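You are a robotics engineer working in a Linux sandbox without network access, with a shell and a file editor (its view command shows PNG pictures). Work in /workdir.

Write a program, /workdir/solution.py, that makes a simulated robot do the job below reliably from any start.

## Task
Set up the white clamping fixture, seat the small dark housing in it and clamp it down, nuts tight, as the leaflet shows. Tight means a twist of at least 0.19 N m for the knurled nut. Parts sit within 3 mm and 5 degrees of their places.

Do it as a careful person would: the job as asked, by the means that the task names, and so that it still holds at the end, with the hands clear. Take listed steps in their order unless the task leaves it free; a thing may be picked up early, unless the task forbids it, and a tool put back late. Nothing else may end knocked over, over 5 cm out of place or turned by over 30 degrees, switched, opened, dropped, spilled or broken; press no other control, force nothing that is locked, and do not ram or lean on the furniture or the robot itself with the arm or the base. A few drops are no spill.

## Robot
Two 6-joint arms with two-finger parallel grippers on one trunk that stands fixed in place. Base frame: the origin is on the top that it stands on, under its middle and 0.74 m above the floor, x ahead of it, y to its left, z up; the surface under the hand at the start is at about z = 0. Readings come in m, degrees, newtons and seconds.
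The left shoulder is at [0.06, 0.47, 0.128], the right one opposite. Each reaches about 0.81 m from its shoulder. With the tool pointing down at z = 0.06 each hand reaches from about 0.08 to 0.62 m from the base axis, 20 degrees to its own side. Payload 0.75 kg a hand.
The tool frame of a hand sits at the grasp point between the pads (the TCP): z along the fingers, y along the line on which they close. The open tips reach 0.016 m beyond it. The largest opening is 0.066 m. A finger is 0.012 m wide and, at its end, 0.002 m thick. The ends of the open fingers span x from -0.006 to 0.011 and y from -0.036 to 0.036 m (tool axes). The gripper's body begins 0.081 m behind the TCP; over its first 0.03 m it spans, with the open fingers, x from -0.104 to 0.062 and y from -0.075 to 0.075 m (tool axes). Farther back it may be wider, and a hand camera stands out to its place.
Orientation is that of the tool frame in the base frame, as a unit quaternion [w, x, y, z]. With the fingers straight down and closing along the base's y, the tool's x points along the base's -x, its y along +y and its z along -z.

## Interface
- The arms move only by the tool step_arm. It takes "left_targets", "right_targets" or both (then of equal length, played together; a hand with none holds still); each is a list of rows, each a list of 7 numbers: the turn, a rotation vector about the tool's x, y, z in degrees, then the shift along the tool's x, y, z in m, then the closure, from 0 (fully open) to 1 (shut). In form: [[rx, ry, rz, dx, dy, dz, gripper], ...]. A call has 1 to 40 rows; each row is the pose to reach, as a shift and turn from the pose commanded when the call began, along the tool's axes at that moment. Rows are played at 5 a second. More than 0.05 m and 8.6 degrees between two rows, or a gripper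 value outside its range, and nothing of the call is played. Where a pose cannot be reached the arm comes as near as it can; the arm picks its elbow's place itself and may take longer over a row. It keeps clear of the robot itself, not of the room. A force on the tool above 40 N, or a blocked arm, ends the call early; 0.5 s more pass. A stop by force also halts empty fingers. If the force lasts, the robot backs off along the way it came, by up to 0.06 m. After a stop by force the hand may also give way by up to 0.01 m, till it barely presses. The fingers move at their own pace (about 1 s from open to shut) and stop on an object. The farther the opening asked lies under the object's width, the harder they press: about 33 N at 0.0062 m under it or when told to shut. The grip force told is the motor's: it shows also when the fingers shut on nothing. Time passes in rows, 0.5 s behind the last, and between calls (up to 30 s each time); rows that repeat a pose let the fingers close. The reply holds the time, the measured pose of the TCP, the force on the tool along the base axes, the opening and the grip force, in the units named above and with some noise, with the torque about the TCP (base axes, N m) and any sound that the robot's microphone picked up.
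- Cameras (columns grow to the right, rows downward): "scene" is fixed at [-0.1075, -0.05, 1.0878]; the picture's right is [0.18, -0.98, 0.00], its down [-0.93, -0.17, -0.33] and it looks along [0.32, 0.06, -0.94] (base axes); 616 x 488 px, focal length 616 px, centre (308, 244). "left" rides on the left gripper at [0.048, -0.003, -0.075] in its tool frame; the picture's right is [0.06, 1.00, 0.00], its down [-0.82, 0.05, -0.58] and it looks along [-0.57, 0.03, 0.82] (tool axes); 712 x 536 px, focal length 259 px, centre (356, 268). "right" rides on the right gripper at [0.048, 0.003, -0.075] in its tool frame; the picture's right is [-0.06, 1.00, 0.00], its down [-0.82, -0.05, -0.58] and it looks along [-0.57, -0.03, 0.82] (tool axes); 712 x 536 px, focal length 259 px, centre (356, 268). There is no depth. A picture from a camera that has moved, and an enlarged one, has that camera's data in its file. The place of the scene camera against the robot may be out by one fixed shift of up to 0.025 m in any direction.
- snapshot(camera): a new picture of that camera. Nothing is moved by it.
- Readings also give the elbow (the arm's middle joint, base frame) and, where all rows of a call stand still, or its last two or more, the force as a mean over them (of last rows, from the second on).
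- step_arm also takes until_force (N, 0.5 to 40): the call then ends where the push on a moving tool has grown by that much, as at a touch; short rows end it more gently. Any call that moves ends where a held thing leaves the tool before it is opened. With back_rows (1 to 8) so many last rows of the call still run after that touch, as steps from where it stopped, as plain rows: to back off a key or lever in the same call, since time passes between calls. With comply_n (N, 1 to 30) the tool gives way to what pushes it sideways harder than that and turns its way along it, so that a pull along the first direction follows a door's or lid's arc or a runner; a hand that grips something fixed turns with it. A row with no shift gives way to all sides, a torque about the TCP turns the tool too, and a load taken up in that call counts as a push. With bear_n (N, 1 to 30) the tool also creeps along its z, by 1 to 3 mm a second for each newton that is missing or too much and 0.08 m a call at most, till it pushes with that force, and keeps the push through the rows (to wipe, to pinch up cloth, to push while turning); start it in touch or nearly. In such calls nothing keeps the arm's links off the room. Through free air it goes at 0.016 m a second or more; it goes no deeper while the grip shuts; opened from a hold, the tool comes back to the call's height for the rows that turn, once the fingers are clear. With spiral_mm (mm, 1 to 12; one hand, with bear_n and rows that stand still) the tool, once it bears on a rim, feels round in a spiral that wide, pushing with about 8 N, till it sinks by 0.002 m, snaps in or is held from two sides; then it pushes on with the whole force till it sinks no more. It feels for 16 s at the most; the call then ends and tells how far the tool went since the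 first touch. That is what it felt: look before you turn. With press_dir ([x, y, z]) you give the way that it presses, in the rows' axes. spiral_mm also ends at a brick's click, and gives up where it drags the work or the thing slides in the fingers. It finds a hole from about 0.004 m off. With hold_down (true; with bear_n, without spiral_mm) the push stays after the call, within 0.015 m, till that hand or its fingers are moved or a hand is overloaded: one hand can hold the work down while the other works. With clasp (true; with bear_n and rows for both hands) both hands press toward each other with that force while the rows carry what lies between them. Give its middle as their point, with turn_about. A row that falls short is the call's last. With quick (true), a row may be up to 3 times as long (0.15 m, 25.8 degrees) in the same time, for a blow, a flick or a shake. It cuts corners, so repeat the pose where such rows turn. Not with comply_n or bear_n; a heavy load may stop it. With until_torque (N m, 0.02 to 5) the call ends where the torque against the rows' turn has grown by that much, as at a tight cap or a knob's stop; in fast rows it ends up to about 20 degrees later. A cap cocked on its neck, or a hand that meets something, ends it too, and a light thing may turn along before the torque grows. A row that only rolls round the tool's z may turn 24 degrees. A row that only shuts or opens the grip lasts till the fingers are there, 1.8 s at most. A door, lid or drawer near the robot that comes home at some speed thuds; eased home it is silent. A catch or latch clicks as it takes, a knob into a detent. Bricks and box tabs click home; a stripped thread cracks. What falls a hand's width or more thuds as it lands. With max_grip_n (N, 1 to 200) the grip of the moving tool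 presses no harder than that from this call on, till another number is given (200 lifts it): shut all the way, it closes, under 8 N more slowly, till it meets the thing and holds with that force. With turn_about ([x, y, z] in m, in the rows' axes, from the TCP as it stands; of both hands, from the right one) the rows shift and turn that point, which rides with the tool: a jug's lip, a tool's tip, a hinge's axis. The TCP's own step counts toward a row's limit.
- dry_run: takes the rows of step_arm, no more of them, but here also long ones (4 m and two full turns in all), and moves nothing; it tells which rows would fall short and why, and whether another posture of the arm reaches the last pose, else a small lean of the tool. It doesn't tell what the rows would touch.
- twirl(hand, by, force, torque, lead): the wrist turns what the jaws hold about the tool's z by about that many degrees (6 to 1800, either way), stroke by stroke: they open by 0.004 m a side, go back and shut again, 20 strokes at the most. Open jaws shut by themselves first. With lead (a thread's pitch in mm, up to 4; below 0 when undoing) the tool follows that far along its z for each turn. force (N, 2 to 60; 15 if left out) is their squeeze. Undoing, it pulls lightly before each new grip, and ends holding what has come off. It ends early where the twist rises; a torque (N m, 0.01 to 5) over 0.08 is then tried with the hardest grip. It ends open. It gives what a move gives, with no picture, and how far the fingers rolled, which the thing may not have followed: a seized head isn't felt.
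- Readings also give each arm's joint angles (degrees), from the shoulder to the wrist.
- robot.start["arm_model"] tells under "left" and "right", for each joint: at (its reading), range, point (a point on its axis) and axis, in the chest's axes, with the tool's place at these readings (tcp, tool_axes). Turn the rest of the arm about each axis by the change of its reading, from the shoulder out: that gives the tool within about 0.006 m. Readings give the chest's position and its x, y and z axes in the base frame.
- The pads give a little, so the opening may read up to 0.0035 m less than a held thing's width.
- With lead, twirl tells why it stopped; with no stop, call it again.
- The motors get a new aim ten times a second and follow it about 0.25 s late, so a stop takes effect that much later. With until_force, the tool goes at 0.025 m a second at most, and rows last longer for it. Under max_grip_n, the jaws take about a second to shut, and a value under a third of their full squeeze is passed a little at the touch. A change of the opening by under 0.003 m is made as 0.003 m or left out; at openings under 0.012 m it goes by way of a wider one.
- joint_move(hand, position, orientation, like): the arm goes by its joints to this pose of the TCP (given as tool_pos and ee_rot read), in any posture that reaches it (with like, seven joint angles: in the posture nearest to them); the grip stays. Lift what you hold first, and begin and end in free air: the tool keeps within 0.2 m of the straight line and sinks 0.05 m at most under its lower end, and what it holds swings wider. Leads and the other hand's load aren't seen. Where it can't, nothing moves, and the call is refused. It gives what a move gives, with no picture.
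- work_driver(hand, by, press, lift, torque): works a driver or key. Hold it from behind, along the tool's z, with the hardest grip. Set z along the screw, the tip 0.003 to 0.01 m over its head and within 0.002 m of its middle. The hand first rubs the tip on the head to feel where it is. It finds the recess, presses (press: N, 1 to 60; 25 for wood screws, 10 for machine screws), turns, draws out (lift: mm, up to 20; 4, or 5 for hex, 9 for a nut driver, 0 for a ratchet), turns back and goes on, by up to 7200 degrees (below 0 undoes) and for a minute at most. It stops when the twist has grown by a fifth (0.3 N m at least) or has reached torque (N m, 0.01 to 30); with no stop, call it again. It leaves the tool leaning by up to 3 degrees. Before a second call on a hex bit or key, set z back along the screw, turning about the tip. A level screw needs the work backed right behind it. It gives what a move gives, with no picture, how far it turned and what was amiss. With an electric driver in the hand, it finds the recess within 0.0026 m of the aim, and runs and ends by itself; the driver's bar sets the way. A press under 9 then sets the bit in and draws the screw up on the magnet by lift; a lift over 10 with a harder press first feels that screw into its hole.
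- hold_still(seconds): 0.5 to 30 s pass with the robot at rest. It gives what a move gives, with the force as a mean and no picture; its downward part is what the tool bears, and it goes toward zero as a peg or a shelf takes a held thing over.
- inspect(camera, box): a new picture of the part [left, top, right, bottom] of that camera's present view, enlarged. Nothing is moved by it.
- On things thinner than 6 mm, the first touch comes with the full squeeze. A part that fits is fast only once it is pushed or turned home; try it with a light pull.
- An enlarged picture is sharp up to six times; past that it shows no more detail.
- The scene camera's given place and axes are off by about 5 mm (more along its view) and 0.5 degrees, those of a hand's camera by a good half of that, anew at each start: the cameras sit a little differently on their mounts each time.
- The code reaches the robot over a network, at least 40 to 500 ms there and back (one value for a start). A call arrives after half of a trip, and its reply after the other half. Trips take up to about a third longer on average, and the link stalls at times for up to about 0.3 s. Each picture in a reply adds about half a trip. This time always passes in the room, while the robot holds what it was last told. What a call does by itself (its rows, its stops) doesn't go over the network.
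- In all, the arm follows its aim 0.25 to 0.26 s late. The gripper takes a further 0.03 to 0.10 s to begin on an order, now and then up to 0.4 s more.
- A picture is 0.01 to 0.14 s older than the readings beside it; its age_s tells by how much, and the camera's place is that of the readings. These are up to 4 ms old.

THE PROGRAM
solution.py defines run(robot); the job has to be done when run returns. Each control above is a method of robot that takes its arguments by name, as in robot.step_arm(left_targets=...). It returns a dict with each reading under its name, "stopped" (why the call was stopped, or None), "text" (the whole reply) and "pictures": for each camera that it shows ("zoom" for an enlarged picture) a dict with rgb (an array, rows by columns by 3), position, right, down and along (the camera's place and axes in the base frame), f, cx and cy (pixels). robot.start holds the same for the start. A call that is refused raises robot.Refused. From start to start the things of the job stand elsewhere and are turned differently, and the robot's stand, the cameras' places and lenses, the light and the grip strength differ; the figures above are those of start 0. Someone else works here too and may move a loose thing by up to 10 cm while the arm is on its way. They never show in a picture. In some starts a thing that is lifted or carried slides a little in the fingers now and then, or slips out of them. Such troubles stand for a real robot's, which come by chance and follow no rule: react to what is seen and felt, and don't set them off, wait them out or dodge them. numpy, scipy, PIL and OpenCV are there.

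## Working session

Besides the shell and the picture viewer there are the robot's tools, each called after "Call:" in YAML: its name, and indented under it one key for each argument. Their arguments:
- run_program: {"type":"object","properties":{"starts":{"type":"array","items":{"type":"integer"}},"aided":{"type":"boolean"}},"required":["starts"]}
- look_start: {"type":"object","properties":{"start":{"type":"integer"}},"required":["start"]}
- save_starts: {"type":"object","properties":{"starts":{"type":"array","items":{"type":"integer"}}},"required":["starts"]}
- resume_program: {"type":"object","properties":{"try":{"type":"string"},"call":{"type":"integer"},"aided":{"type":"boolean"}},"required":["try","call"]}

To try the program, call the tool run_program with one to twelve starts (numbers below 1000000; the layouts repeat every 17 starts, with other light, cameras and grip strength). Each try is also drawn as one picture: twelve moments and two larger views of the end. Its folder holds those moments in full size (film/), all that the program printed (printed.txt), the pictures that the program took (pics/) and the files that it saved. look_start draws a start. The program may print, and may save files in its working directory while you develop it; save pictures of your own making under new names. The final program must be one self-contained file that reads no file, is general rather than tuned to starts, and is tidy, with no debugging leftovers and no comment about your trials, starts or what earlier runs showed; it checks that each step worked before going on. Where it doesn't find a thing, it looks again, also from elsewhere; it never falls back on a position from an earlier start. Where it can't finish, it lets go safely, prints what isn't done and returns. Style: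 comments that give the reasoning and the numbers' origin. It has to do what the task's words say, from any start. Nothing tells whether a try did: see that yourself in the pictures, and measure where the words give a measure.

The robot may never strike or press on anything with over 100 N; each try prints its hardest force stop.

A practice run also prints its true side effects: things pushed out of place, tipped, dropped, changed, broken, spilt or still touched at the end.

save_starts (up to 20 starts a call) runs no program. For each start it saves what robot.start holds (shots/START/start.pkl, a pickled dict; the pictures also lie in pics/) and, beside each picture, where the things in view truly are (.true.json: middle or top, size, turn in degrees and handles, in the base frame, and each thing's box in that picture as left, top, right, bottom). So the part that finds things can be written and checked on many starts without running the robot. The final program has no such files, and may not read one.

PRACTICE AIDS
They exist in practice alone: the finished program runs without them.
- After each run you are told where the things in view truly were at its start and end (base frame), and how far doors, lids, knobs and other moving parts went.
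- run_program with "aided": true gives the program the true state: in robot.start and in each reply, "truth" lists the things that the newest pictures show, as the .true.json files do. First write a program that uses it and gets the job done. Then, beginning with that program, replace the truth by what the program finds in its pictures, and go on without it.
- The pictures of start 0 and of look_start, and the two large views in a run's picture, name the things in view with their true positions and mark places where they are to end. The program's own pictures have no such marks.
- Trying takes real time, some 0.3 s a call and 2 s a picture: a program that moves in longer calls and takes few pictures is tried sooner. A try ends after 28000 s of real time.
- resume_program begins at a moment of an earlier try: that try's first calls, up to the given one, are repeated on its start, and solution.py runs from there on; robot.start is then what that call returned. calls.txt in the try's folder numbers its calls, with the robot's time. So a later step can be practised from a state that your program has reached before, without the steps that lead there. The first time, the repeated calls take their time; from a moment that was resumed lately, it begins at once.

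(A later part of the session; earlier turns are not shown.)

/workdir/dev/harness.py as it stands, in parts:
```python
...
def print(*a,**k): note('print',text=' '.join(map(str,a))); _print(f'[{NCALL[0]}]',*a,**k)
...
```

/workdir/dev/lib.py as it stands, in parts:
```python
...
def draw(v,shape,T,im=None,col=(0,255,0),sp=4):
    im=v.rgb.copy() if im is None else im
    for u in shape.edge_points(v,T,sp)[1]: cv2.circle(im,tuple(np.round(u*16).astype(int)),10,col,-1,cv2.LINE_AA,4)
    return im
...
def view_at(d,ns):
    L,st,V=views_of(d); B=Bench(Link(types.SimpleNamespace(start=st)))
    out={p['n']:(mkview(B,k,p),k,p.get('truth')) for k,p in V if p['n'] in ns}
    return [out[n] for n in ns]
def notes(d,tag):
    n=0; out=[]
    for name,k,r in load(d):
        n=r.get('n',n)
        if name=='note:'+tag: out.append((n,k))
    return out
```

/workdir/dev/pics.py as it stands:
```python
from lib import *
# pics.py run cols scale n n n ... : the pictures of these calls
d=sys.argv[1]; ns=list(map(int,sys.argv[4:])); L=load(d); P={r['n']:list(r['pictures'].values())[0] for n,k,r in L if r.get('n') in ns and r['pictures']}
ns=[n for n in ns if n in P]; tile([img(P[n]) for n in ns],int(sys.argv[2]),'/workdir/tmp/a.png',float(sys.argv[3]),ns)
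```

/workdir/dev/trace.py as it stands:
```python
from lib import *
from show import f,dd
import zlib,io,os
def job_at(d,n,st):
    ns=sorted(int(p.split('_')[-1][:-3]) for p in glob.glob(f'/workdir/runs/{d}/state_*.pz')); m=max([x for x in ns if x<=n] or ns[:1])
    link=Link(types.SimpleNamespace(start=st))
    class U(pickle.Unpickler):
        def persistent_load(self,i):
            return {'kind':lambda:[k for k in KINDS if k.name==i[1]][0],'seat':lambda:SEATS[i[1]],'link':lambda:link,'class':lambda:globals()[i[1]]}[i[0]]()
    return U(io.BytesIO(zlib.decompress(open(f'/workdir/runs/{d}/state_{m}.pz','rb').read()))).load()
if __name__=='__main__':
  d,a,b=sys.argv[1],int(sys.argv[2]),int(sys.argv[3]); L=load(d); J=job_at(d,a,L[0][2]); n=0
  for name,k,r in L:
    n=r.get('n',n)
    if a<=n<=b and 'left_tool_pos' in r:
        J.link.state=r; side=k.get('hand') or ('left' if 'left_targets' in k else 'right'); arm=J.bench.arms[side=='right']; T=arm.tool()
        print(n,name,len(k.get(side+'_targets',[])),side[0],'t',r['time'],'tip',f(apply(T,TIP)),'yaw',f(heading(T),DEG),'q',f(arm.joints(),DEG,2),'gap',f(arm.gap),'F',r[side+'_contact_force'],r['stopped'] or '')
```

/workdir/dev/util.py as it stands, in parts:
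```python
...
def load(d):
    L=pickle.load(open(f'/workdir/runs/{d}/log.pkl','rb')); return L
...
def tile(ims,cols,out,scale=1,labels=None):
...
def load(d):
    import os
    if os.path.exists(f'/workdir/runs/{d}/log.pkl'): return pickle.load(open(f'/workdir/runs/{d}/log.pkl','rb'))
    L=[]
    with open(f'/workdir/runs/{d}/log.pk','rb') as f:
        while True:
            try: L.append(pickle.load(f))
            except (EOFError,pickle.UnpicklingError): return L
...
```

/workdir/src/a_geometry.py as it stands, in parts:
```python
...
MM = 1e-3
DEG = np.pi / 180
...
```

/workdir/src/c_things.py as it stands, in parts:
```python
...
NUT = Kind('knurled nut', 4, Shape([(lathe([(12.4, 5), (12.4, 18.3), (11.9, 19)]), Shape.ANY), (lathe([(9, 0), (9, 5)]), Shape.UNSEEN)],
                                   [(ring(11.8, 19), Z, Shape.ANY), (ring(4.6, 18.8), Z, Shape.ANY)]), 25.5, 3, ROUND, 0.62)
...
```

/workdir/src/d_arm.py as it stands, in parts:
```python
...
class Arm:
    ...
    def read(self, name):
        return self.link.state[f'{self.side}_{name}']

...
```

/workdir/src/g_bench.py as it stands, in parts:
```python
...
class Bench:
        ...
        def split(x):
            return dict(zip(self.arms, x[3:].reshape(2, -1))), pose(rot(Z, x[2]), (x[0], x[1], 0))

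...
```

View /workdir/tmp/a.png

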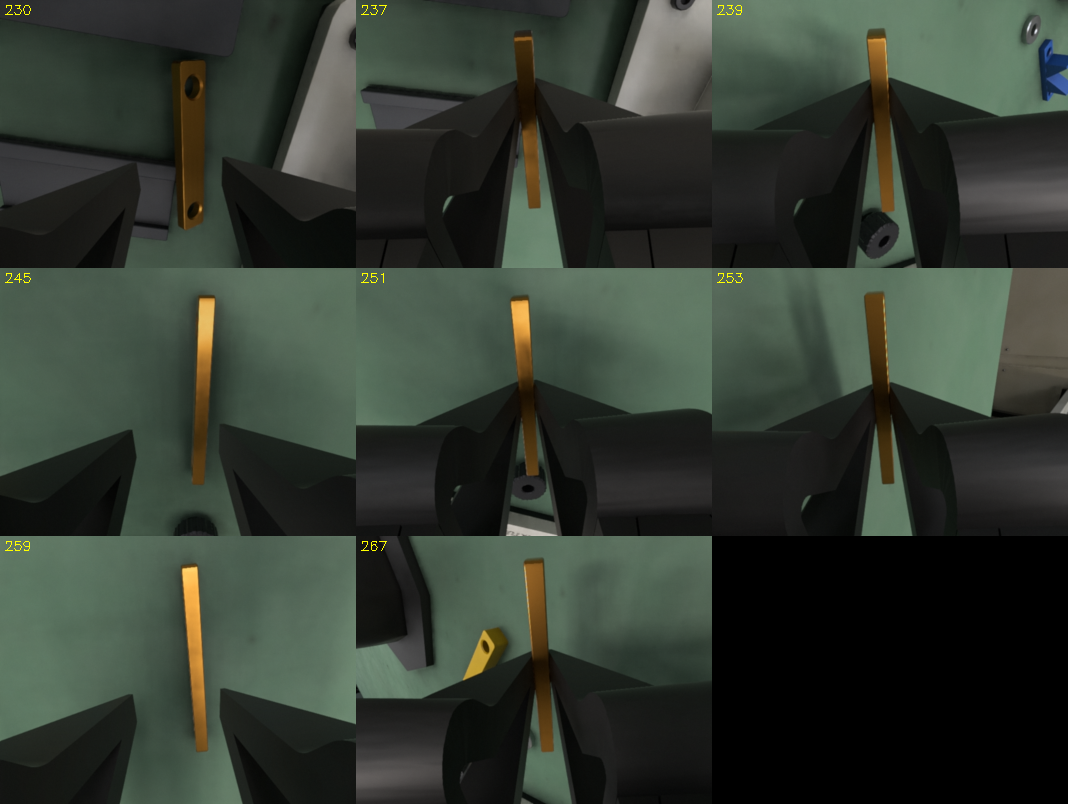

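```bash
cd /workdir/dev; T="pick grip load plan print enter confirm"; python show.py 023_start17 450 470 $T | cut -c1-150; python show.py 023_start18 465 484 $T | cut -c1-150; python show.py 023_start18 572 593 $T | cut -c1-150; python show.py 023_start29 450 468 $T | cut -c1-150;  python show.py 023_start29 610 629 $T | cut -c1-150; python show.py 023_start26 590 607 $T | cut -c1-150
```

```text
451 pick thick washer moved (-0.1,0.1,-1.8)(1.4,1.1,0.6) at (131,7,1) slant 24
455 grip thick washer off (0.1,-0.5,0.0)(0.6,0.4,-0.6) gap 19.4 F 33.0 [-0.8, -2.5, 0.4]
458 load thick washer change (0.4,0.5,-0.5)(-1.7,0.1,-0.6) sup 1.00 gap 19.4
458 plan thick washer right cost 1.1 relay 2.7 slant 18
460 load thick washer change (0.1,0.4,0.5)(0.1,0.0,-0.3) sup 0.98 gap 19.4
466 enter thick washer short 3.7 off (-0.4,1.9,0.1)(-0.1,1.6,16.7) F [-3.3, -3.3, 9.1]
468 load thick washer change (0.5,12.0,3.0)(0.1,-0.0,0.1) sup 0.93 gap 19.4
469 print Trying again: the thick washer has turned in the fingers.
467 grip thick washer off (0.1,-0.2,0.5)(-5.5,3.3,-0.7) gap 20.4 F 31.3 [-0.9, -2.4, 3.4]
470 load thick washer change (0.6,0.7,-0.0)(-0.2,0.0,-0.3) sup 0.83 gap 20.4
470 plan thick washer right cost 0.9 relay 2.6 slant 14
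472 load thick washer change (4.6,-1.8,-1.5)(0.4,-0.7,-2.0) sup 0.91 gap 20.4
480 enter thick washer short 3.2 off (-0.7,1.4,-0.2)(1.0,0.0,16.2) F [-3.1, -3.8, 11.5]
482 load thick washer change (4.1,32.9,-2.2)(2.5,-1.7,-4.7) sup 0.68 gap 19.2
483 print Trying again: the thick washer has turned in the fingers.
574 pick thick washer moved (0.9,0.8,-31.3)(-1.6,-0.1,0.2) at (198,140,0) slant 13
579 grip thick washer off (0.0,0.0,-0.4)(2.9,0.7,0.3) gap 20.2 F 30.7 [2.2, 5.9, 2.8]
582 load thick washer change (0.0,-0.0,0.1)(1.0,0.0,-2.6) sup 0.78 gap 20.2
582 plan thick washer right cost 0.7 relay 2.6 slant 13
584 load thick washer change (0.4,1.9,1.3)(-0.6,-0.0,0.7) sup 0.95 gap 20.2
589 enter thick washer short 1.8 off (-1.2,2.3,0.2)(-0.6,1.8,14.8) F [-3.1, -2.6, 10.1]
591 load thick washer change (-1.5,14.1,0.1)(6.0,0.3,-8.1) sup 0.87 gap 19.4
592 print Trying again: the thick washer has turned in the fingers.
451 load thick washer change (-0.0,0.5,0.1)(0.8,0.0,-0.5) sup 1.00 gap 20.6
451 plan thick washer right cost 2.2 relay 2.6 slant 25
453 load thick washer change (0.2,0.5,-0.5)(-2.9,0.3,1.0) sup 1.00 gap 19.4
459 enter thick washer short 3.9 off (-0.3,0.7,-0.1)(0.6,0.5,16.9) F [-0.5, -0.4, 8.2]
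461 load thick washer change (-2.2,7.9,0.6)(0.2,0.1,0.3) sup 0.97 gap 19.4
464 enter thick washer short 4.1 off (-0.2,1.5,-0.3)(-0.1,0.8,17.1) F [-3.1, -2.3, 5.9]
466 load thick washer change (-2.6,7.9,0.2)(-0.1,0.4,1.5) sup 0.72 gap 19.5
467 print Trying again: the thick washer has turned in the fingers.
611 load knurled nut change (4.2,2.1,0.2)(1.8,-1.0,-1.2) sup 0.83 gap 25.0
615 enter knurled nut short 4.8 off (0.5,0.5,0.3)(1.0,1.6,14.6) F [0.7, -1.4, 5.1]
617 load knurled nut change (-4.1,6.1,1.1)(3.6,1.2,-3.3) sup 0.80 gap 24.8
625 enter knurled nut short 4.6 off (-0.2,1.3,0.1)(-2.9,1.0,14.4) F [-1.4, -2.1, 9.6]
627 load knurled nut change (-0.9,17.2,-0.7)(-2.3,-0.1,5.0) sup 0.81 gap 23.4
628 print Trying again: the knurled nut has turned in the fingers.
590 enter knurled nut short 0.2 off (-1.1,1.8,0.4)(-1.3,-1.1,10.0) F [-3.8, -3.7, 8.0]
592 load knurled nut change (-0.3,3.4,-1.3)(3.6,0.2,-3.5) sup 0.82 gap 23.2
598 enter knurled nut short 8.5 off (0.0,-0.0,0.1)(0.8,0.7,18.3) F [-2.6, -2.9, 15.3]
600 load knurled nut change (1.4,6.1,-3.6)(2.6,-0.4,-2.2) sup 0.80 gap 23.2
603 enter knurled nut short 8.1 off (0.1,0.1,0.0)(1.4,2.0,17.9) F [-1.4, -1.7, 16.9]
605 load knurled nut change (0.2,3.0,1.6)(-5.2,0.0,6.8) sup 0.86 gap 23.2
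606 print Trying again: the knurled nut has turned in the fingers.
```

```bash
cd /workdir/dev; cat t45.py; cat > t54.py <<'EOF'
from lib import *
import collections
for run in sys.argv[1:]:
    S=collections.defaultdict(list)
    for d in sorted(glob.glob(f'/workdir/runs/{run}_*')):
        d=d.split('/')[-1]; cur=[]; n=0
        for name,k,r in load(d):
            n=r.get('n',n)
            if name=='note:plan': cur=[]; sl=k['slant']/DEG
            if name=='note:enter':
                cur.append(k['short']); 
                if len(cur)==1: S[k['kind']].append((k['short']<0,sl,d[9:],n,k['short']/MM))
    for kind,v in S.items(): print(run,kind,sum(x[0] for x in v),'/',len(v),'missed:',[f'{x[2]}@{x[3]} s{x[1]:.0f} {x[4]:.1f}' for x in v if not x[0]], 'ok slants', sorted(round(x[1]) for x in v if x[0]) if kind[0] in 'tk' else '')
EOF
python t54.py 021 023
```

```text
from trace import *
# height of a held part as the program believed it at 'enter', against the truth
for d in sys.argv[1:]:
    L=load(d); truth=[]; n=0; out=[]; pend=None; sl=0
    for name,k,r in L:
        n=r.get('n',n)
        if r.get('truth'): truth=r['truth']
        if name=='note:aim': sl=slant(k['T'])/DEG; T=k['T']
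        if name=='note:enter' and k['kind'] not in('nose pad',):
            kind=[x for x in KINDS if x.name==k['kind']][0]; seat=[s for s in SEATS if s.kind is kind][0]
            c=[t for t in truth if TRUTH.get(t['name']) is kind and length((np.array(t['centre'])-place(T))[:2])<.06]
            if c:
                t=max(c,key=lambda t:t['centre'][2]); z=t['centre'][2]-kind.height/2; mine=seat.T[2,3]+k['off'][5]
                out.append(f"{kind.name.split()[-1][:3]}{n}:s{sl:.0f} e{(mine-z)/MM:+.1f} z{(z-seat.T[2,3]-seat.entry)/MM:+.1f} F{k['force'][2]:.0f}")
    print(d,' | '.join(out))
021 locating cup 6 / 8 missed: ['7@62 s12 3.3', '8@58 s8 4.1'] ok slants 
021 nose pad 7 / 8 missed: ['7@126 s7 0.4'] ok slants 
021 packing piece 10 / 11 missed: ['4@126 s13 0.2'] ok slants 
021 vee saddle 5 / 9 missed: ['11@208 s19 3.7', '13@224 s8 3.5', '13@288 s7 1.8', '7@256 s0 0.3'] ok slants 
021 housing 1 / 7 missed: ['13@380 s20 2.0', '13@450 s18 3.0', '13@517 s18 4.9', '13@587 s18 3.9', '13@657 s18 2.2', '7@310 s9 1.5'] ok slants 
021 clamp bar 3 / 4 missed: ['7@399 s13 3.0'] ok slants 
021 thick washer 9 / 9 missed: [] ok slants [0, 1, 2, 5, 6, 7, 15, 23, 24]
021 knurled nut 6 / 9 missed: ['10@564 s20 2.5', '7@588 s11 0.7', '7@652 s12 0.7'] ok slants [1, 2, 3, 6, 7, 7]
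023 locating cup 11 / 12 missed: ['31@61 s11 4.9'] ok slants 
023 nose pad 11 / 11 missed: [] ok slants 
023 packing piece 20 / 20 missed: [] ok slants 
023 vee saddle 17 / 18 missed: ['29@213 s11 2.5'] ok slants 
023 housing 9 / 9 missed: [] ok slants 
023 clamp bar 14 / 14 missed: [] ok slants 
023 thick washer 22 / 28 missed: ['17@466 s18 3.7', '18@480 s14 3.2', '18@589 s13 1.8', '26@327 s14 3.0', '29@357 s11 3.7', '29@459 s25 3.9'] ok slants [0, 1, 1, 1, 1, 2, 2, 2, 2, 2, 4, 4, 5, 5, 7, 7, 9, 9, 9, 9, 10, 14]
023 knurled nut 22 / 25 missed: ['17@760 s6 0.0', '26@590 s4 0.2', '29@609 s4 0.2'] ok slants [0, 1, 1, 1, 2, 2, 3, 3, 3, 4, 5, 5, 6, 9, 9, 11, 11, 11, 11, 17, 18, 28]
```

```bash
cd /workdir/dev; python t45.py 023_start17 023_start18 023_start26 023_start29 023_start31 023_start32 | tr '|' '\n' | grep -E "nut|was" | tr '\n' '|' | fold -w 200; cat trace.py
```

```text
 was395:s4 e-0.2 z-6.5 F1 | was442:s2 e+0.5 z-8.5 F-2 | was466:s18 e+0.7 z-1.5 F9 | was499:s1 e+1.2 z-10.5 F-0 | was540:s1 e+1.1 z-10.5 F-1 | nut617:s6 e+0.8 z-4.5 F8 | nut760:s9 e+1.8 z-4.5 F7 | nut7
67:s9 e+3.9 z-0.5 F16 | nut773:s8 e+1.6 z-4.5 F5| was422:s6 e+0.6 z-8.5 F-0 | was450:s9 e+0.4 z-9.5 F0 | was480:s13 e+3.2 z-4.5 F12 | was509:s1 e+1.7 z-8.5 F-0 | was589:s15 e+0.8 z-3.5 F10 | was621:s3
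 e+3.0 z-9.5 F1 | nut647:s4 e+0.7 z-4.5 F6 | nut702:s3 e+1.2 z-4.5 F1 | nut805:s3 e+1.0 z-4.5 F4| was302:s2 e+0.8 z-11.5 F-1 | was327:s18 e+0.0 z-1.5 F5 | was332:s18 e+0.5 z-8.5 F-0 | was376:s2 e+1.3 
z-8.5 F2 | was419:s5 e+1.0 z-8.5 F-1 | nut487:s1 e+0.4 z-4.5 F2 | nut532:s17 e-0.4 z-4.5 F1 | nut590:s3 e+2.0 z-4.5 F8 | nut598:s1 e+6.3 z-0.5 F15 | nut603:s7 e+6.9 z-1.5 F17 | nut627:s1 e+0.3 z-4.5 F
6| was357:s12 e+0.7 z-1.5 F6 | was367:s13 e+0.4 z-5.5 F2 | was390:s10 e+1.3 z-13.5 F-0 | was431:s1 e-0.1 z-6.5 F0 | was459:s25 e+0.9 z-1.5 F8 | was464:s33 e+1.1 z-1.5 F6 | was493:s1 e+0.4 z-7.5 F1 | n
ut562:s9 e-1.9 z-4.5 F-6 | nut609:s8 e+2.0 z-4.5 F5 | nut615:s7 e+3.6 z-1.5 F5 | nut625:s1 e+4.4 z-2.5 F10 | nut651:s3 e+1.3 z-4.5 F3 | nut719:s0 e-0.8 z-4.5 F2| was360:s11 e+1.2 z-11.5 F-3 | was383:s
11 e+2.7 z-11.5 F-2 | was407:s11 e+0.2 z-7.5 F0 | was452:s3 e+0.4 z-8.5 F-2 | nut478:s12 e-1.4 z-2.5 F-1 | nut565:s2 e+0.2 z-4.5 F0 | nut610:s9 e-0.3 z-4.5 F-3| was418:s12 e+1.5 z-8.5 F-1 | was440:s4 
e+1.7 z-10.5 F1 | was471:s13 e+1.0 z-6.5 F-1 | was517:s3 e-0.0 z-9.5 F-0 | nut545:s12 e-0.3 z-4.5 F-2 | nut600:s12 e-0.4 z-4.5 F0 | nut692:s4 e+0.6 z-4.5 F2|from lib import *
from show import f,dd
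import zlib,io,os
def job_at(d,n,st):
    ns=sorted(int(p.split('_')[-1][:-3]) for p in glob.glob(f'/workdir/runs/{d}/state_*.pz')); m=max([x for x in ns if x<=n] or ns[:1])
    link=Link(types.SimpleNamespace(start=st))
    class U(pickle.Unpickler):
        def persistent_load(self,i):
            return {'kind':lambda:[k for k in KINDS if k.name==i[1]][0],'seat':lambda:SEATS[i[1]],'link':lambda:link,'class':lambda:globals()[i[1]]}[i[0]]()
    return U(io.BytesIO(zlib.decompress(open(f'/workdir/runs/{d}/state_{m}.pz','rb').read()))).load()
if __name__=='__main__':
  d,a,b=sys.argv[1],int(sys.argv[2]),int(sys.argv[3]); L=load(d); J=job_at(d,a,L[0][2]); n=0
  for name,k,r in L:
    n=r.get('n',n)
    if a<=n<=b and 'left_tool_pos' in r:
        J.link.state=r; side=k.get('hand') or ('left' if 'left_targets' in k else 'right'); arm=J.bench.arms[side=='right']; T=arm.tool()
        print(n,name,len(k.get(side+'_targets',[])),side[0],'t',r['time'],'tip',f(apply(T,TIP)),'yaw',f(heading(T),DEG),'q',f(arm.joints(),DEG,2),'gap',f(arm.gap),'F',r[side+'_contact_force'],r['stopped'] or '')
```

```bash
cd /workdir/dev; python t45.py $(ls ../runs | grep 023_) > ../tmp/e.txt; python - <<'EOF'
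import re,collections,numpy as np
S=collections.defaultdict(list)
for m in re.finditer(r'(\w{3})\d+:s(\d+) e([+-][\d.]+)',open('/workdir/tmp/e.txt').read()): S[m[1]].append(float(m[3]))
for k,v in S.items(): print(k,len(v),np.median(v),np.percentile(v,[10,90]))
EOF
python show.py 023_start17 600 830 pick grip load plan print enter confirm nut checkpoint | cut -c1-150
```

```text
cup 14 0.6499999999999999 [-0.17  0.97]
pie 17 0.5 [-0.38  1.36]
sad 19 -0.2 [-1.56  0.66]
hou 9 -0.9 [-1.48 -0.34]
bar 14 0.6 [-0.61  1.67]
was 31 0.8 [0.  1.7]
nut 25 0.8 [-0.64  4.2 ]
600 pick knurled nut moved (-0.8,0.3,1.1)(0.5,0.4,-2.9) at (409,-61,0) slant 1
606 grip knurled nut off (-1.1,0.8,0.2)(-0.8,-0.8,0.2) gap 23.4 F 33.4 [-2.4, -3.1, 0.8]
609 load knurled nut change (-1.5,2.9,-1.1)(1.5,0.3,-1.2) sup 0.97 gap 23.4
609 plan knurled nut right cost 0.2 relay 2.6 slant 6
611 load knurled nut change (-0.4,0.1,-0.4)(0.2,0.1,-0.3) sup 0.93 gap 23.4
617 enter knurled nut short -1.0 off (-1.1,1.0,-0.1)(0.1,-0.3,8.8) F [1.4, 2.0, 8.1]
618 load knurled nut change (0.5,1.8,0.3)(0.4,-0.1,0.0) sup 0.92 gap 23.4
623 confirm knurled nut sup 0.84 err (-0.9,-4.4,1.3)(3.9,-0.7,5.5) n 525
641 nut k=1 z=161.502 angle=inf bears=False
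641 checkpoint put on a knurled nut left 4 t 1286.9
644 print Trying again: the knurled nut is not where it was seen.
665 print Trying again: the left arm stopped: stopped in row 38 (left hand): the force on the tool passed its limit at 40 N (the readings are from aft
669 print Trying again: the left arm stopped: stopped in row 31 (left hand): the force on the tool passed its limit at 42 N (the readings are from aft
673 print Trying again: the left arm stopped: stopped in row 8 (left hand): the force on the tool passed its limit at 46 N (the readings are from afte
678 print Trying again: the left arm stopped: stopped in row 3 (left hand): the force on the tool passed its limit at 57 N (the readings are from afte
684 print Trying again: the knurled nut is not where it was seen.
717 print Trying again: the knurled nut is not where it was seen.
744 pick knurled nut moved (-0.1,1.1,-2.1)(-0.8,-0.6,3.4) at (171,-376,4) slant 4
748 grip knurled nut off (-2.3,2.7,-0.1)(0.4,0.4,-1.3) gap 24.3 F 33.2 [-0.7, 0.6, 1.0]
751 load knurled nut change (0.1,0.3,0.5)(-0.4,-0.0,1.0) sup 0.92 gap 24.3
751 plan knurled nut right cost 0.2 relay 2.6 slant 6
753 load knurled nut change (0.9,-3.3,0.5)(-0.3,-0.1,-0.2) sup 0.91 gap 24.3
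760 enter knurled nut short 0.0 off (-1.0,2.1,-0.4)(-0.8,-0.2,9.8) F [-3.4, -2.9, 7.3]
762 load knurled nut change (-4.5,1.6,-1.7)(0.7,1.6,1.4) sup 0.88 gap 23.4
767 enter knurled nut short 6.1 off (-0.5,0.9,0.0)(1.5,0.7,15.9) F [0.1, -0.7, 15.8]
769 load knurled nut change (2.8,-0.1,2.7)(-2.3,-1.3,2.2) sup 0.89 gap 23.0
773 enter knurled nut short -0.2 off (-0.9,1.7,-0.1)(-1.2,-0.4,9.6) F [-1.8, 0.0, 5.4]
774 load knurled nut change (-2.7,-2.0,-0.6)(0.7,0.8,-1.9) sup 0.95 gap 23.0
779 confirm knurled nut sup 0.96 err (0.8,-0.8,3.2)(-1.2,-0.3,5.7) n 525
797 nut k=2 z=161.502 angle=inf bears=False
797 checkpoint put on a knurled nut left 3 t 1610.1
800 pick knurled nut moved (-1.4,6.6,-1.3)(-3.9,-1.5,0.9) at (77,24,1) slant 30
805 grip knurled nut off (1.0,0.5,0.1)(-0.4,0.3,0.6) gap 24.8 F 33.4 [0.0, 0.2, 0.5]
808 load knurled nut change (1.4,3.0,2.8)(-3.0,-0.9,6.6) sup 1.00 gap 24.2
808 plan knurled nut left cost inf relay 2.6 slant 21
809 print Trying again: the knurled nut slipped out of the hand (stopped in row 6 (left hand): the held thing left the tool; the commanded pose is now
```

```bash
cd /workdir/dev; python trace.py 023_start17 641 690 | cut -c1-190; python pics.py 023_start17 4 0.4 643 644 661 663 666 670 683 684 716 800 808 869
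```

```text
641 step_arm 7 r t 1286.9 tip (293.5,-86.1,195.9) yaw (-3.2) q (59.35,17.42,69.70,1.15,91.00,-117.57) gap (39.0) F [-0.2, -0.7, -1.1] 
642 step_arm 13 r t 1290.9 tip (417.5,-65.7,48.2) yaw (-15.9) q (47.08,43.57,54.26,6.29,83.08,-117.81) gap (39.0) F [0.5, -0.4, -0.2] 
645 step_arm 1 r t 1293.7 tip (417.0,-65.6,48.3) yaw (-15.8) q (47.11,43.60,54.19,6.31,83.22,-117.80) gap (51.0) F [-0.5, -0.1, -1.0] 
646 step_arm 6 r t 1295.7 tip (417.4,-64.4,79.1) yaw (-15.8) q (47.17,42.98,49.41,6.31,88.41,-117.25) gap (51.0) F [2.0, 2.1, 0.7] 
647 step_arm 32 r t 1302.8 tip (275.3,-519.6,264.1) yaw (170.2) q (-12.74,-24.80,104.58,1.18,98.50,-3.07) gap (51.0) F [0.9, -0.3, -0.3] 
656 step_arm 20 r t 1313.7 tip (397.6,-66.5,190.5) yaw (-135.0) q (50.53,36.28,39.89,0.63,98.78,5.31) gap (65.9) F [-0.3, 0.5, 0.1] 
658 step_arm 3 r t 1315.7 tip (417.4,-81.8,187.2) yaw (-135.3) q (47.80,32.89,46.60,0.72,92.70,2.93) gap (65.9) F [4.5, 4.5, 1.8] 
660 step_arm 3 r t 1317.7 tip (413.3,-106.6,191.9) yaw (-135.1) q (46.17,29.69,51.00,0.91,94.01,1.12) gap (65.9) F [3.8, 4.1, 1.1] 
662 step_arm 19 r t 1323.0 tip (275.4,-518.4,263.0) yaw (170.3) q (-12.39,-24.99,104.95,1.12,98.14,-2.86) gap (65.9) F [0.4, -0.5, -0.9] 
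663 step_arm 19 l t 1327.7 tip (414.7,106.1,189.4) yaw (135.0) q (-45.00,29.78,50.99,-0.19,96.90,7.19) gap (65.6) F [3.8, -2.9, 1.4] 
665 step_arm 40 l t 1337.1 tip (597.3,236.9,138.4) yaw (-47.3) q (-19.98,39.21,45.82,-7.31,83.83,-145.21) gap (39.7) F [-3.3, 1.6, -1.5] stopped in row 38 (left hand): the force on the tool 
666 step_arm 1 l t 1338.2 tip (597.9,237.0,139.4) yaw (-47.4) q (-19.98,39.19,45.69,-7.21,83.79,-145.18) gap (51.5) F [-2.1, 0.4, -1.3] 
667 step_arm 6 l t 1340.1 tip (600.3,237.2,186.6) yaw (-47.9) q (-19.93,39.77,35.88,-7.00,90.69,-145.80) gap (51.5) F [4.2, -1.6, 1.7] 
668 joint_move 0 l t 1341.5 tip (598.8,237.8,179.4) yaw (-47.7) q (-19.94,40.03,36.62,-6.99,90.72,-145.80) gap (51.5) F [0.9, 0.2, 2.0] 
669 step_arm 34 l t 1348.3 tip (600.1,242.7,147.6) yaw (165.1) q (-23.04,26.51,68.98,3.09,57.60,-1.79) gap (39.7) F [-4.5, 1.7, -0.7] stopped in row 31 (left hand): the force on the tool pas
670 step_arm 1 l t 1349.5 tip (600.8,243.4,147.9) yaw (164.6) q (-22.98,26.49,69.00,3.19,57.49,-1.40) gap (51.7) F [-1.2, 0.5, 1.3] 
671 step_arm 6 l t 1351.5 tip (602.4,243.3,192.3) yaw (164.1) q (-22.97,25.29,63.00,3.12,63.08,-0.52) gap (51.7) F [-1.3, 0.1, -2.0] 
672 joint_move 0 l t 1352.8 tip (601.4,244.0,189.7) yaw (164.7) q (-22.97,25.29,63.38,3.20,63.07,-1.03) gap (51.7) F [1.6, -0.3, 1.3] 
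673 step_arm 12 l t 1355.0 tip (607.3,238.2,145.1) yaw (129.5) q (-18.98,32.63,58.10,-10.41,67.89,40.11) gap (40.0) F [1.2, 0.1, 4.2] stopped in row 8 (left hand): the force on the tool pass
674 step_arm 1 l t 1356.1 tip (608.0,239.1,143.8) yaw (129.6) q (-19.03,32.56,58.48,-10.01,67.39,39.87) gap (52.2) F [2.9, -0.6, 2.7] 
675 step_arm 6 l t 1358.1 tip (610.6,240.7,183.2) yaw (129.7) q (-19.00,31.78,52.70,-9.12,72.10,38.40) gap (52.0) F [6.0, -2.3, 1.4] 
676 joint_move 0 l t 1359.6 tip (607.5,241.1,179.9) yaw (129.9) q (-18.97,32.02,52.63,-9.31,73.11,38.45) gap (52.0) F [-2.5, 0.2, -0.6] 
677 step_arm 40 l t 1368.4 tip (599.0,257.1,140.5) yaw (-30.8) q (-18.46,22.19,79.34,-8.59,48.43,-156.60) gap (39.4) F [-13.5, 6.4, 21.1] 
678 step_arm 6 l t 1369.5 tip (601.9,256.6,142.4) yaw (-30.7) q (-18.29,21.62,80.72,-9.50,45.66,-155.79) gap (39.2) F [-5.2, 2.2, 2.0] stopped in row 3 (left hand): the force on the tool pas
679 step_arm 1 l t 1370.6 tip (602.9,257.1,143.1) yaw (-30.7) q (-18.25,21.61,80.70,-9.38,45.41,-155.81) gap (51.4) F [-1.0, -0.6, -0.6] 
680 step_arm 6 l t 1372.5 tip (604.8,257.7,186.0) yaw (-31.1) q (-18.27,19.61,76.17,-8.17,50.19,-157.12) gap (51.2) F [1.0, 0.7, -0.8] 
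681 joint_move 0 l t 1374.0 tip (603.9,257.6,185.7) yaw (-31.0) q (-18.28,19.57,76.20,-8.30,50.42,-157.12) gap (51.2) F [0.0, -0.3, 1.0] 
682 step_arm 10 l t 1376.7 tip (604.7,263.6,44.5) yaw (-60.7) q (-11.94,35.21,75.59,-28.22,52.99,-109.92) gap (39.2) F [-3.3, 1.1, 0.8] 
685 step_arm 1 l t 1378.8 tip (604.1,263.4,44.7) yaw (-60.7) q (-11.91,35.28,75.40,-28.28,53.42,-109.90) gap (51.2) F [-3.9, 0.9, 0.3] 
686 step_arm 6 l t 1380.7 tip (604.3,262.8,74.1) yaw (-60.9) q (-11.90,33.41,72.83,-27.00,57.44,-112.11) gap (51.2) F [2.6, -1.2, -0.4] 
687 step_arm 22 l t 1385.8 tip (277.1,519.2,263.7) yaw (-170.3) q (13.88,-24.52,104.10,-0.73,101.85,11.31) gap (51.2) F [0.2, 0.8, 0.4] 
```

View /workdir/tmp/a.png

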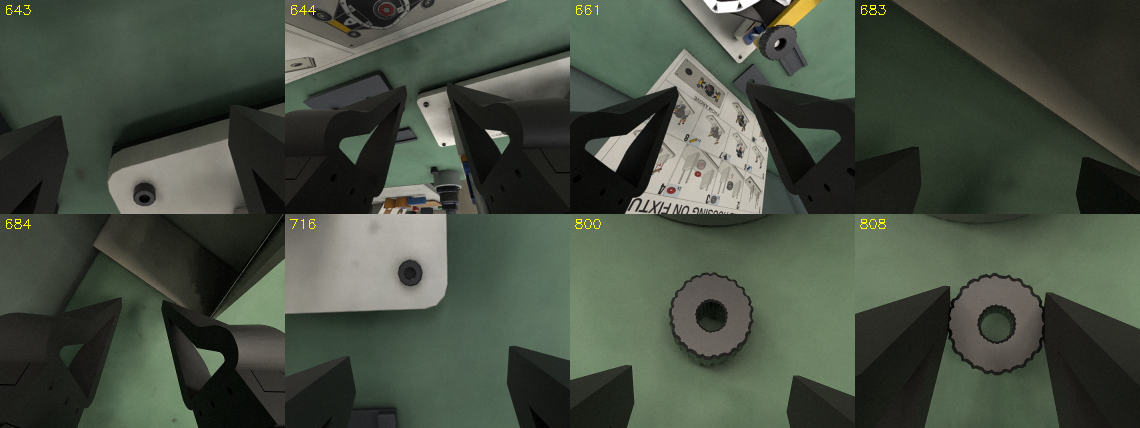

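```bash
cd /workdir/dev; T="pick grip load plan print enter confirm"; python show.py 023_start23 112 123 $T | cut -c1-130; python show.py 023_start23 232 275 $T | cut -c1-130;  python show.py 023_start23 305 470 $T | cut -c1-130; echo; python show.py 023_start32 140 210 $T | cut -c1-130;python show.py 023_start32 540 562 $T stroke| cut -c1-130; echo; python show.py 023_start20 90 107 $T lower| cut -c1-130; for x in "23 121 122" "23 244 245" "23 418 419" "32 150 151" "17 808 809" "20 103 106"; do set -- $x; python trace.py 023_start$1 $2 $3 | cut -c1-60,108-150; done
```

```text
114 pick packing piece moved (1.7,-0.2,0.1)(-2.1,2.4,5.0) at (85,-327,5) slant 15
118 grip packing piece off (-1.0,0.6,0.0)(-0.5,1.2,-0.9) gap 13.4 F 33.2 [0.8, 2.4, 2.4]
121 load packing piece change (-0.7,0.8,-0.6)(0.7,-0.0,-1.7) sup 0.84 gap 13.4
121 plan packing piece right cost 5.1 relay 2.9 slant 16
122 print Trying again: the packing piece slipped out of the hand (stopped in row 5 (right hand): the held thing left the tool; th
235 confirm vee saddle sup 0.76 err (-0.0,0.3,-0.0)(0.7,-0.6,7.0) n 367
237 pick vee saddle moved (6.0,-1.6,-0.6)(-0.9,-5.9,4.2) at (289,205,4) slant 37
241 grip vee saddle off (-1.2,0.5,0.2)(-0.2,0.1,-1.1) gap 13.2 F 32.7 [-1.5, -5.1, -0.6]
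244 load vee saddle change (0.1,6.8,-0.1)(-3.3,-0.1,4.6) sup 0.75 gap 13.2
244 plan vee saddle right cost 4.8 relay 2.8 slant 36
245 print Trying again: the vee saddle slipped out of the hand (stopped in row 30 (right hand): the held thing left the tool; the 
260 print Trying again: the vee saddle is not where it was seen.
264 pick vee saddle moved (-0.1,0.0,-8.0)(0.2,0.8,0.1) at (522,-283,0) slant 0
267 grip vee saddle off (-0.7,1.5,-0.1)(-0.3,-0.3,-0.2) gap 13.4 F 33.0 [0.4, 0.3, 1.1]
270 load vee saddle change (-0.0,0.8,0.0)(-0.1,-0.1,0.5) sup 0.72 gap 13.4
270 plan vee saddle right cost 0.5 relay 2.9 slant 1
272 load vee saddle change (0.3,0.4,0.1)(0.2,0.0,0.6) sup 0.78 gap 13.4
275 enter vee saddle short -4.6 off (-1.8,1.9,0.3)(-0.5,-0.2,68.9) F [1.7, 1.1, 0.6]
309 confirm housing sup 0.92 err (2.4,0.1,0.1)(-0.0,1.4,3.0) n 489
313 print Trying again: the clamp bar is not where it was seen.
371 pick clamp bar moved (175.9,34.2,3.5)(0.2,-10.7,1.9) at (110,-357,9) slant 10
372 print Trying again: the right arm stopped: row 4 (row 4: the arm would meet the robot's body; short by 0.005 m and 0.0 degrees
377 pick clamp bar moved (175.5,33.8,4.9)(-0.2,12.3,1.2) at (110,-344,10) slant 12
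378 print Trying again: the right arm stopped: row 3 (row 3: the arm would meet the robot's body; short by 0.005 m and 0.0 degrees
383 pick clamp bar moved (-8.9,-1.7,-0.2)(-4.2,-0.7,5.6) at (106,-345,16) slant 9
387 grip clamp bar off (-1.2,1.0,0.0)(0.2,1.9,0.2) gap 0.0 F 25.8 [0.3, -0.6, 1.4]
387 print Trying again: the fingers shut to 0 mm on the clamp bar.
391 pick clamp bar moved (-1.2,15.9,160.3)(5.2,-22.7,-7.8) at (111,-368,8) slant 15
393 pick clamp bar moved (0.0,0.7,-0.1)(0.0,-0.5,-0.3) at (111,-368,8) slant 24
394 print Trying again: the right arm stopped: row 5 (row 5: the arm would meet the robot's body; short by 0.005 m and 0.0 degrees
399 pick clamp bar moved (-0.7,-1.5,0.5)(-0.2,0.8,1.5) at (111,-367,9) slant 23
402 grip clamp bar off (-1.2,0.7,-0.1)(-0.5,-0.7,0.2) gap 12.3 F 32.9 [0.1, -0.2, 4.7]
405 load clamp bar change (6.8,-2.2,-0.6)(-1.5,-0.1,2.5) sup 0.84 gap 11.9
405 plan clamp bar right cost inf relay 2.6 slant 76
407 load clamp bar change (4.1,1.7,0.8)(1.6,0.0,-2.8) sup 0.98 gap 11.9
413 pick clamp bar moved (-0.0,-0.4,2.8)(0.4,1.1,0.3) at (458,-317,0) slant 1
417 grip clamp bar off (-0.3,0.6,-0.2)(0.1,-0.3,0.6) gap 13.4 F 33.2 [-2.4, -0.9, -0.2]
419 print Trying again: the clamp bar slipped out of the hand (stopped in row 3 (right hand): the held thing left the tool; the co
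459 pick clamp bar moved (-171.7,46.7,1.9)(2.2,10.2,0.3) at (463,-299,9) slant 7
464 grip clamp bar off (-0.5,0.6,0.3)(0.2,0.1,-0.8) gap 11.4 F 32.8 [-1.9, -0.3, -0.1]
467 load clamp bar change (0.4,-3.3,-0.4)(0.3,0.0,1.7) sup 0.95 gap 11.4
467 plan clamp bar right cost inf relay 2.6 slant 91
467 print Trying again: no place to put the clamp bar down.
468 print Giving up: no place to put the clamp bar down. Not done: put on a clamp bar (2 times); put on a thick washer (4 times); 
469 print Trying again: no place to put the clamp bar down.
470 print The hands are not clear: no place to put the clamp bar down.

144 confirm packing piece sup 0.82 err (-0.0,0.5,-0.3)(0.3,-0.9,0.4) n 301
146 pick packing piece moved (0.1,-0.1,0.5)(1.1,1.0,0.5) at (289,221,1) slant 0
150 grip packing piece off (-0.0,0.6,-0.5)(0.7,-1.0,0.1) gap 13.4 F 30.2 [0.3, -0.4, 1.0]
151 print Trying again: the packing piece slipped out of the hand (stopped in row 6 (left hand): the held thing left the tool; the
165 pick packing piece moved (0.1,-0.1,0.5)(1.3,1.2,0.5) at (290,221,1) slant 0
169 grip packing piece off (0.2,0.0,0.1)(0.9,0.6,0.1) gap 13.4 F 30.2 [0.2, -0.1, 1.1]
172 load packing piece change (1.3,-0.1,-0.2)(-0.1,-0.1,0.3) sup 0.94 gap 13.4
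172 plan packing piece left cost inf relay 2.9 slant 2
174 load packing piece change (-1.5,0.1,0.0)(-0.1,0.2,-0.1) sup 0.91 gap 13.4
182 pick packing piece moved (0.0,-0.0,-0.3)(-0.6,-1.1,0.0) at (220,9,0) slant 0
187 grip packing piece off (-0.2,-0.2,-0.1)(-0.0,1.2,-0.2) gap 13.4 F 29.9 [-0.1, 0.6, 2.9]
190 load packing piece change (0.5,-1.3,-0.0)(-0.2,-0.1,1.1) sup 0.85 gap 13.4
190 plan packing piece right cost 0.4 relay 2.9 slant 1
192 load packing piece change (0.3,1.9,0.3)(-0.6,-0.0,-0.3) sup 0.88 gap 13.4
198 enter packing piece short -2.6 off (-1.3,1.3,0.1)(0.0,-0.3,76.9) F [-0.8, -1.2, -1.6]
199 load packing piece change (-0.4,0.8,-0.0)(1.1,0.1,-1.7) sup 0.82 gap 13.4
205 confirm packing piece sup 0.88 err (-0.1,-1.7,-0.4)(-0.0,-0.4,-1.0) n 302
209 print Trying again: the vee saddle is not where it was seen.
540 load knurled nut change (-0.2,0.1,-1.4)(-0.0,-0.0,0.2) sup 0.96 gap 23.4
545 enter knurled nut short -2.1 off (0.8,1.0,-0.1)(-0.2,0.1,7.7) F [-3.0, 2.8, -1.6]
546 load knurled nut change (-1.1,0.1,-1.3)(0.3,0.1,-0.4) sup 0.90 gap 23.4
551 confirm knurled nut sup 0.77 err (3.3,2.7,-0.3)(-2.2,3.2,4.6) n 514
557 stroke z=167.192 tip=[397.126  16.927 167.718] slant=5.897 gap=22.4 F=[-2.   0.9 -0.1] M=0.015 stopped=None
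559 stroke z=166.084 tip=[398.632  14.511 156.832] slant=5.597 gap=20.2 F=[ 6.  -7.7 -0.3] M=0.102 stopped=None
560 print Trying again: the fingers shut to 20 mm on a nut.

91 lower short=2.873 F=0.9
92 lower short=2.754 F=4.7
93 grip nose pad off (0.1,0.1,0.2)(0.4,0.9,-0.8) gap 38.2 F 20.0 [2.3, 3.9, 7.2]
96 load nose pad change (0.2,-4.2,0.0)(-0.1,0.0,1.3) sup 0.87 gap 38.2
96 plan nose pad right cost 1.1 relay 3.2 slant 13
98 load nose pad change (1.0,-2.1,1.7)(-0.4,-0.1,0.9) sup 0.83 gap 38.2
106 lower short=-1.566 F=0.8
106 print Trying again: the nose pad slipped out of the hand (stopped in row 5 (right hand): the held thing left the tool; the com
122 step_arm 24 r t 272.0 tip (111.5,-303.2,142.6) yaw (-152p (0.0) F [0.0, -1.1, -1.0] stopped in row 
245 step_arm 32 r t 523.5 tip (487.5,-344.0,27.8) yaw (-135. (0.0) F [-0.5, 0.9, 0.5] stopped in row 30
418 step_arm 7 r t 917.5 tip (458.0,-316.3,19.5) yaw (168.2)3.4) F [-0.2, 0.2, -2.0] 
419 step_arm 3 r t 918.6 tip (458.3,-316.1,34.2) yaw (168.4).0) F [0.7, 0.8, -1.2] stopped in row 3 (ri
150 step_arm 1 l t 300.4 tip (290.8,220.2,0.6) yaw (24.9) q .4) F [0.3, -0.4, 1.0] 
151 step_arm 7 l t 301.9 tip (291.5,219.4,15.1) yaw (25.0) q0) F [-0.4, -0.6, -1.7] stopped in row 6 (l
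809 step_arm 11 l t 1638.5 tip (199.3,58.1,70.9) yaw (-162.1p (0.0) F [0.2, 0.7, 0.4] stopped in row 6 
103 step_arm 3 r t 229.9 tip (361.7,-67.5,45.8) yaw (-44.4) 38.2) F [-0.2, 0.0, 0.0] 
104 step_arm 3 r t 231.3 tip (360.7,-68.8,46.0) yaw (-44.5) 38.2) F [-1.2, -2.0, -0.7] 
105 step_arm 3 r t 232.7 tip (360.9,-68.4,46.1) yaw (-44.4) 38.2) F [-0.7, 0.4, 0.3] 
106 step_arm 6 r t 234.2 tip (361.1,-68.2,40.2) yaw (-44.2) 34.8) F [-0.3, -0.9, 0.8] stopped in row 5 
```

```bash
cd /workdir/dev; sed -n 140,221p ../src/b_fit.py; cat > t55.py <<'EOF'
from lib import *
ims=[];labs=[]
for d,ns in (('023_start26',[585,592,600,605]),('023_start29',[604,611,617,627]),('023_start17',[753,762,769,808])):
    N=notes(d,'load'); ns=[min([n for n,k in N],key=lambda m:abs(m-n)) for n in ns]
    for n,(v,k,tr) in zip(ns,view_at(d,ns)):
        h=dict(N)[n]; im=draw(v,NUT.shape,k['tool']@h['after'],sp=6); ims.append(im[40:500,120:600]); labs.append(f'{d[9:]} {n} {h["support"]:.2f}')
tile(ims,4,'../tmp/a.png',.75,labs)
EOF
python t55.py
```

```text
    def shows(self, pixels):
        inside = np.all((pixels > 3) & (pixels < np.array(self.size) - 4), axis=1)
        column, row = np.round(pixels[inside]).astype(int).T
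        inside[inside] = self.blind[row, column] == 0
        return inside

    def ignore(self, shape, T, margin=3):
        self.blind |= cv2.dilate(shape.silhouette(self, T), np.ones((2 * int(margin) + 1,) * 2, np.uint8))

    def find_edges(self, pixels, normals, contrasts, colour, reach):
        """For each point, the offset along its normal of the best fitting edge, and its quality (0 to 1)."""
        steps = np.arange(-reach - 2.5, reach + 2.51, 0.5)
        along = np.c_[-normals[:, 1], normals[:, 0]]
        lines = pixels[:, None] + steps[None, :, None] * normals[:, None]

        def profile(image):
            return sum(cv2.remap(image, (lines + k * along[:, None]).astype(np.float32), None, cv2.INTER_LINEAR,
                                 borderMode=cv2.BORDER_REPLICATE) for k in (-1, 0, 1)) / 3

        values = profile(self.smooth)
        change = values[:, 4:-2] - values[:, 2:-4]
        slope = np.linalg.norm(change, axis=2)
        inner = slope[:, 1:-1]
        falls = change.sum(2)[:, 1:-1] < 0
        kind = contrasts[:, None]
        # A slope of 20 grey levels a pixel is well above the grain; stronger edges count little more.
        quality = inner / (inner + 10) * np.where(kind == Shape.BRIGHT, falls, np.where(kind == Shape.DARK, ~falls, 1))
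        if colour:
            own = profile(self.colour(colour))
            fits = np.where(kind == Shape.COLOUR, own[:, :-8] - own[:, 8:], 1)
            quality = quality * np.clip(0.25 + 1.5 * fits, 0.1, 1)
        quality = quality * ((inner > slope[:, :-2]) & (inner >= slope[:, 2:]))
        offsets = steps[4:-4]
        best = (quality * np.exp(-0.3 * (offsets / reach) ** 2)).argmax(1)
        rows = np.arange(len(pixels))
        before, peak, after = (slope[rows, best + k] for k in range(3))
        fine = np.clip(0.5 * (before - after) / np.minimum(before - 2 * peak + after, -1e-6), -1, 1)
        return offsets[best] + 0.5 * fine, quality[rows, best]


class Fit:
    """A fitted pose, the share of the outline that the pictures confirm, and the pose's information matrix."""

    def __init__(self, T, support=0.0, points=0, information=None):
        self.T, self.support, self.points, self.information = T, support, points, information


def fit_shape(shape, view, guess, spread, reaches, expected=None):
    """Moves the shape till its edges lie on those of the picture.

    spread: how far turn (rad) and shift (m) may differ from the expected pose, axis by axis, or a covariance.
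    reaches: how many pixels to search to either side, round by round.
    By the light, a chamfer shows as part of a thing or of its surroundings. So each closed line may also swell
    or shrink by some 0.3 mm, which would otherwise be taken for a change of distance.
    """
    T = guess
    expected = guess if expected is None else expected
    spread = np.asarray(spread, float)
    swell = np.zeros(len(shape.solids) + len(shape.rims))
    stiffness = np.eye(6 + len(swell)) / (0.1 * MM) ** 2
    stiffness[:6, :6] = np.linalg.inv(spread) if spread.ndim == 2 else np.diag(spread ** -2.0)
    for reach in reaches:
        points, pixels, normals, contrasts, lines = shape.edge_points(view, T, 4)
        if len(points) < 10:
            return Fit(T)
        points = apply(T, points)
        local = (points - view.eye) @ view.T[:3, :3]
        scale = view.f / local[:, 2:]
        pull = np.c_[normals, -(normals * local[:, :2]).sum(1) / local[:, 2]] * scale @ view.T[:3, :3].T
        J = np.c_[np.cross(points - T[:3, 3], pull), pull, np.eye(len(swell))[lines] * scale]
        offsets, quality = view.find_edges(pixels + normals * scale * swell[lines, None], normals, contrasts, shape.colour, reach)
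        back, change = np.r_[difference(expected, T), -swell], np.zeros(J.shape[1])
        for k in range(7):
            weight = quality ** 2 / (1 + ((offsets - J @ change) / max(reach * 0.7 ** k, reach / 4, 0.6)) ** 2) ** 2
            # Neighbouring points share their errors, so each counts as a measurement good to about a pixel.
            information = J.T @ (J * weight[:, None])
            change = np.linalg.solve(information + stiffness, J.T @ (weight * offsets) + stiffness @ back)
        T, swell = nudged(T, change[:6]), np.clip(swell + change[6:], -0.5 * MM, 0.5 * MM)
    confirmed = (quality > 0.3) & (np.abs(offsets - J @ change) < max(1.0, reach / 2))
    shared = information[:6, 6:] @ np.linalg.solve((information + stiffness)[6:, 6:], information[6:, :6])
    return Fit(T, confirmed.mean(), len(offsets), information[:6, :6] - shared)
```

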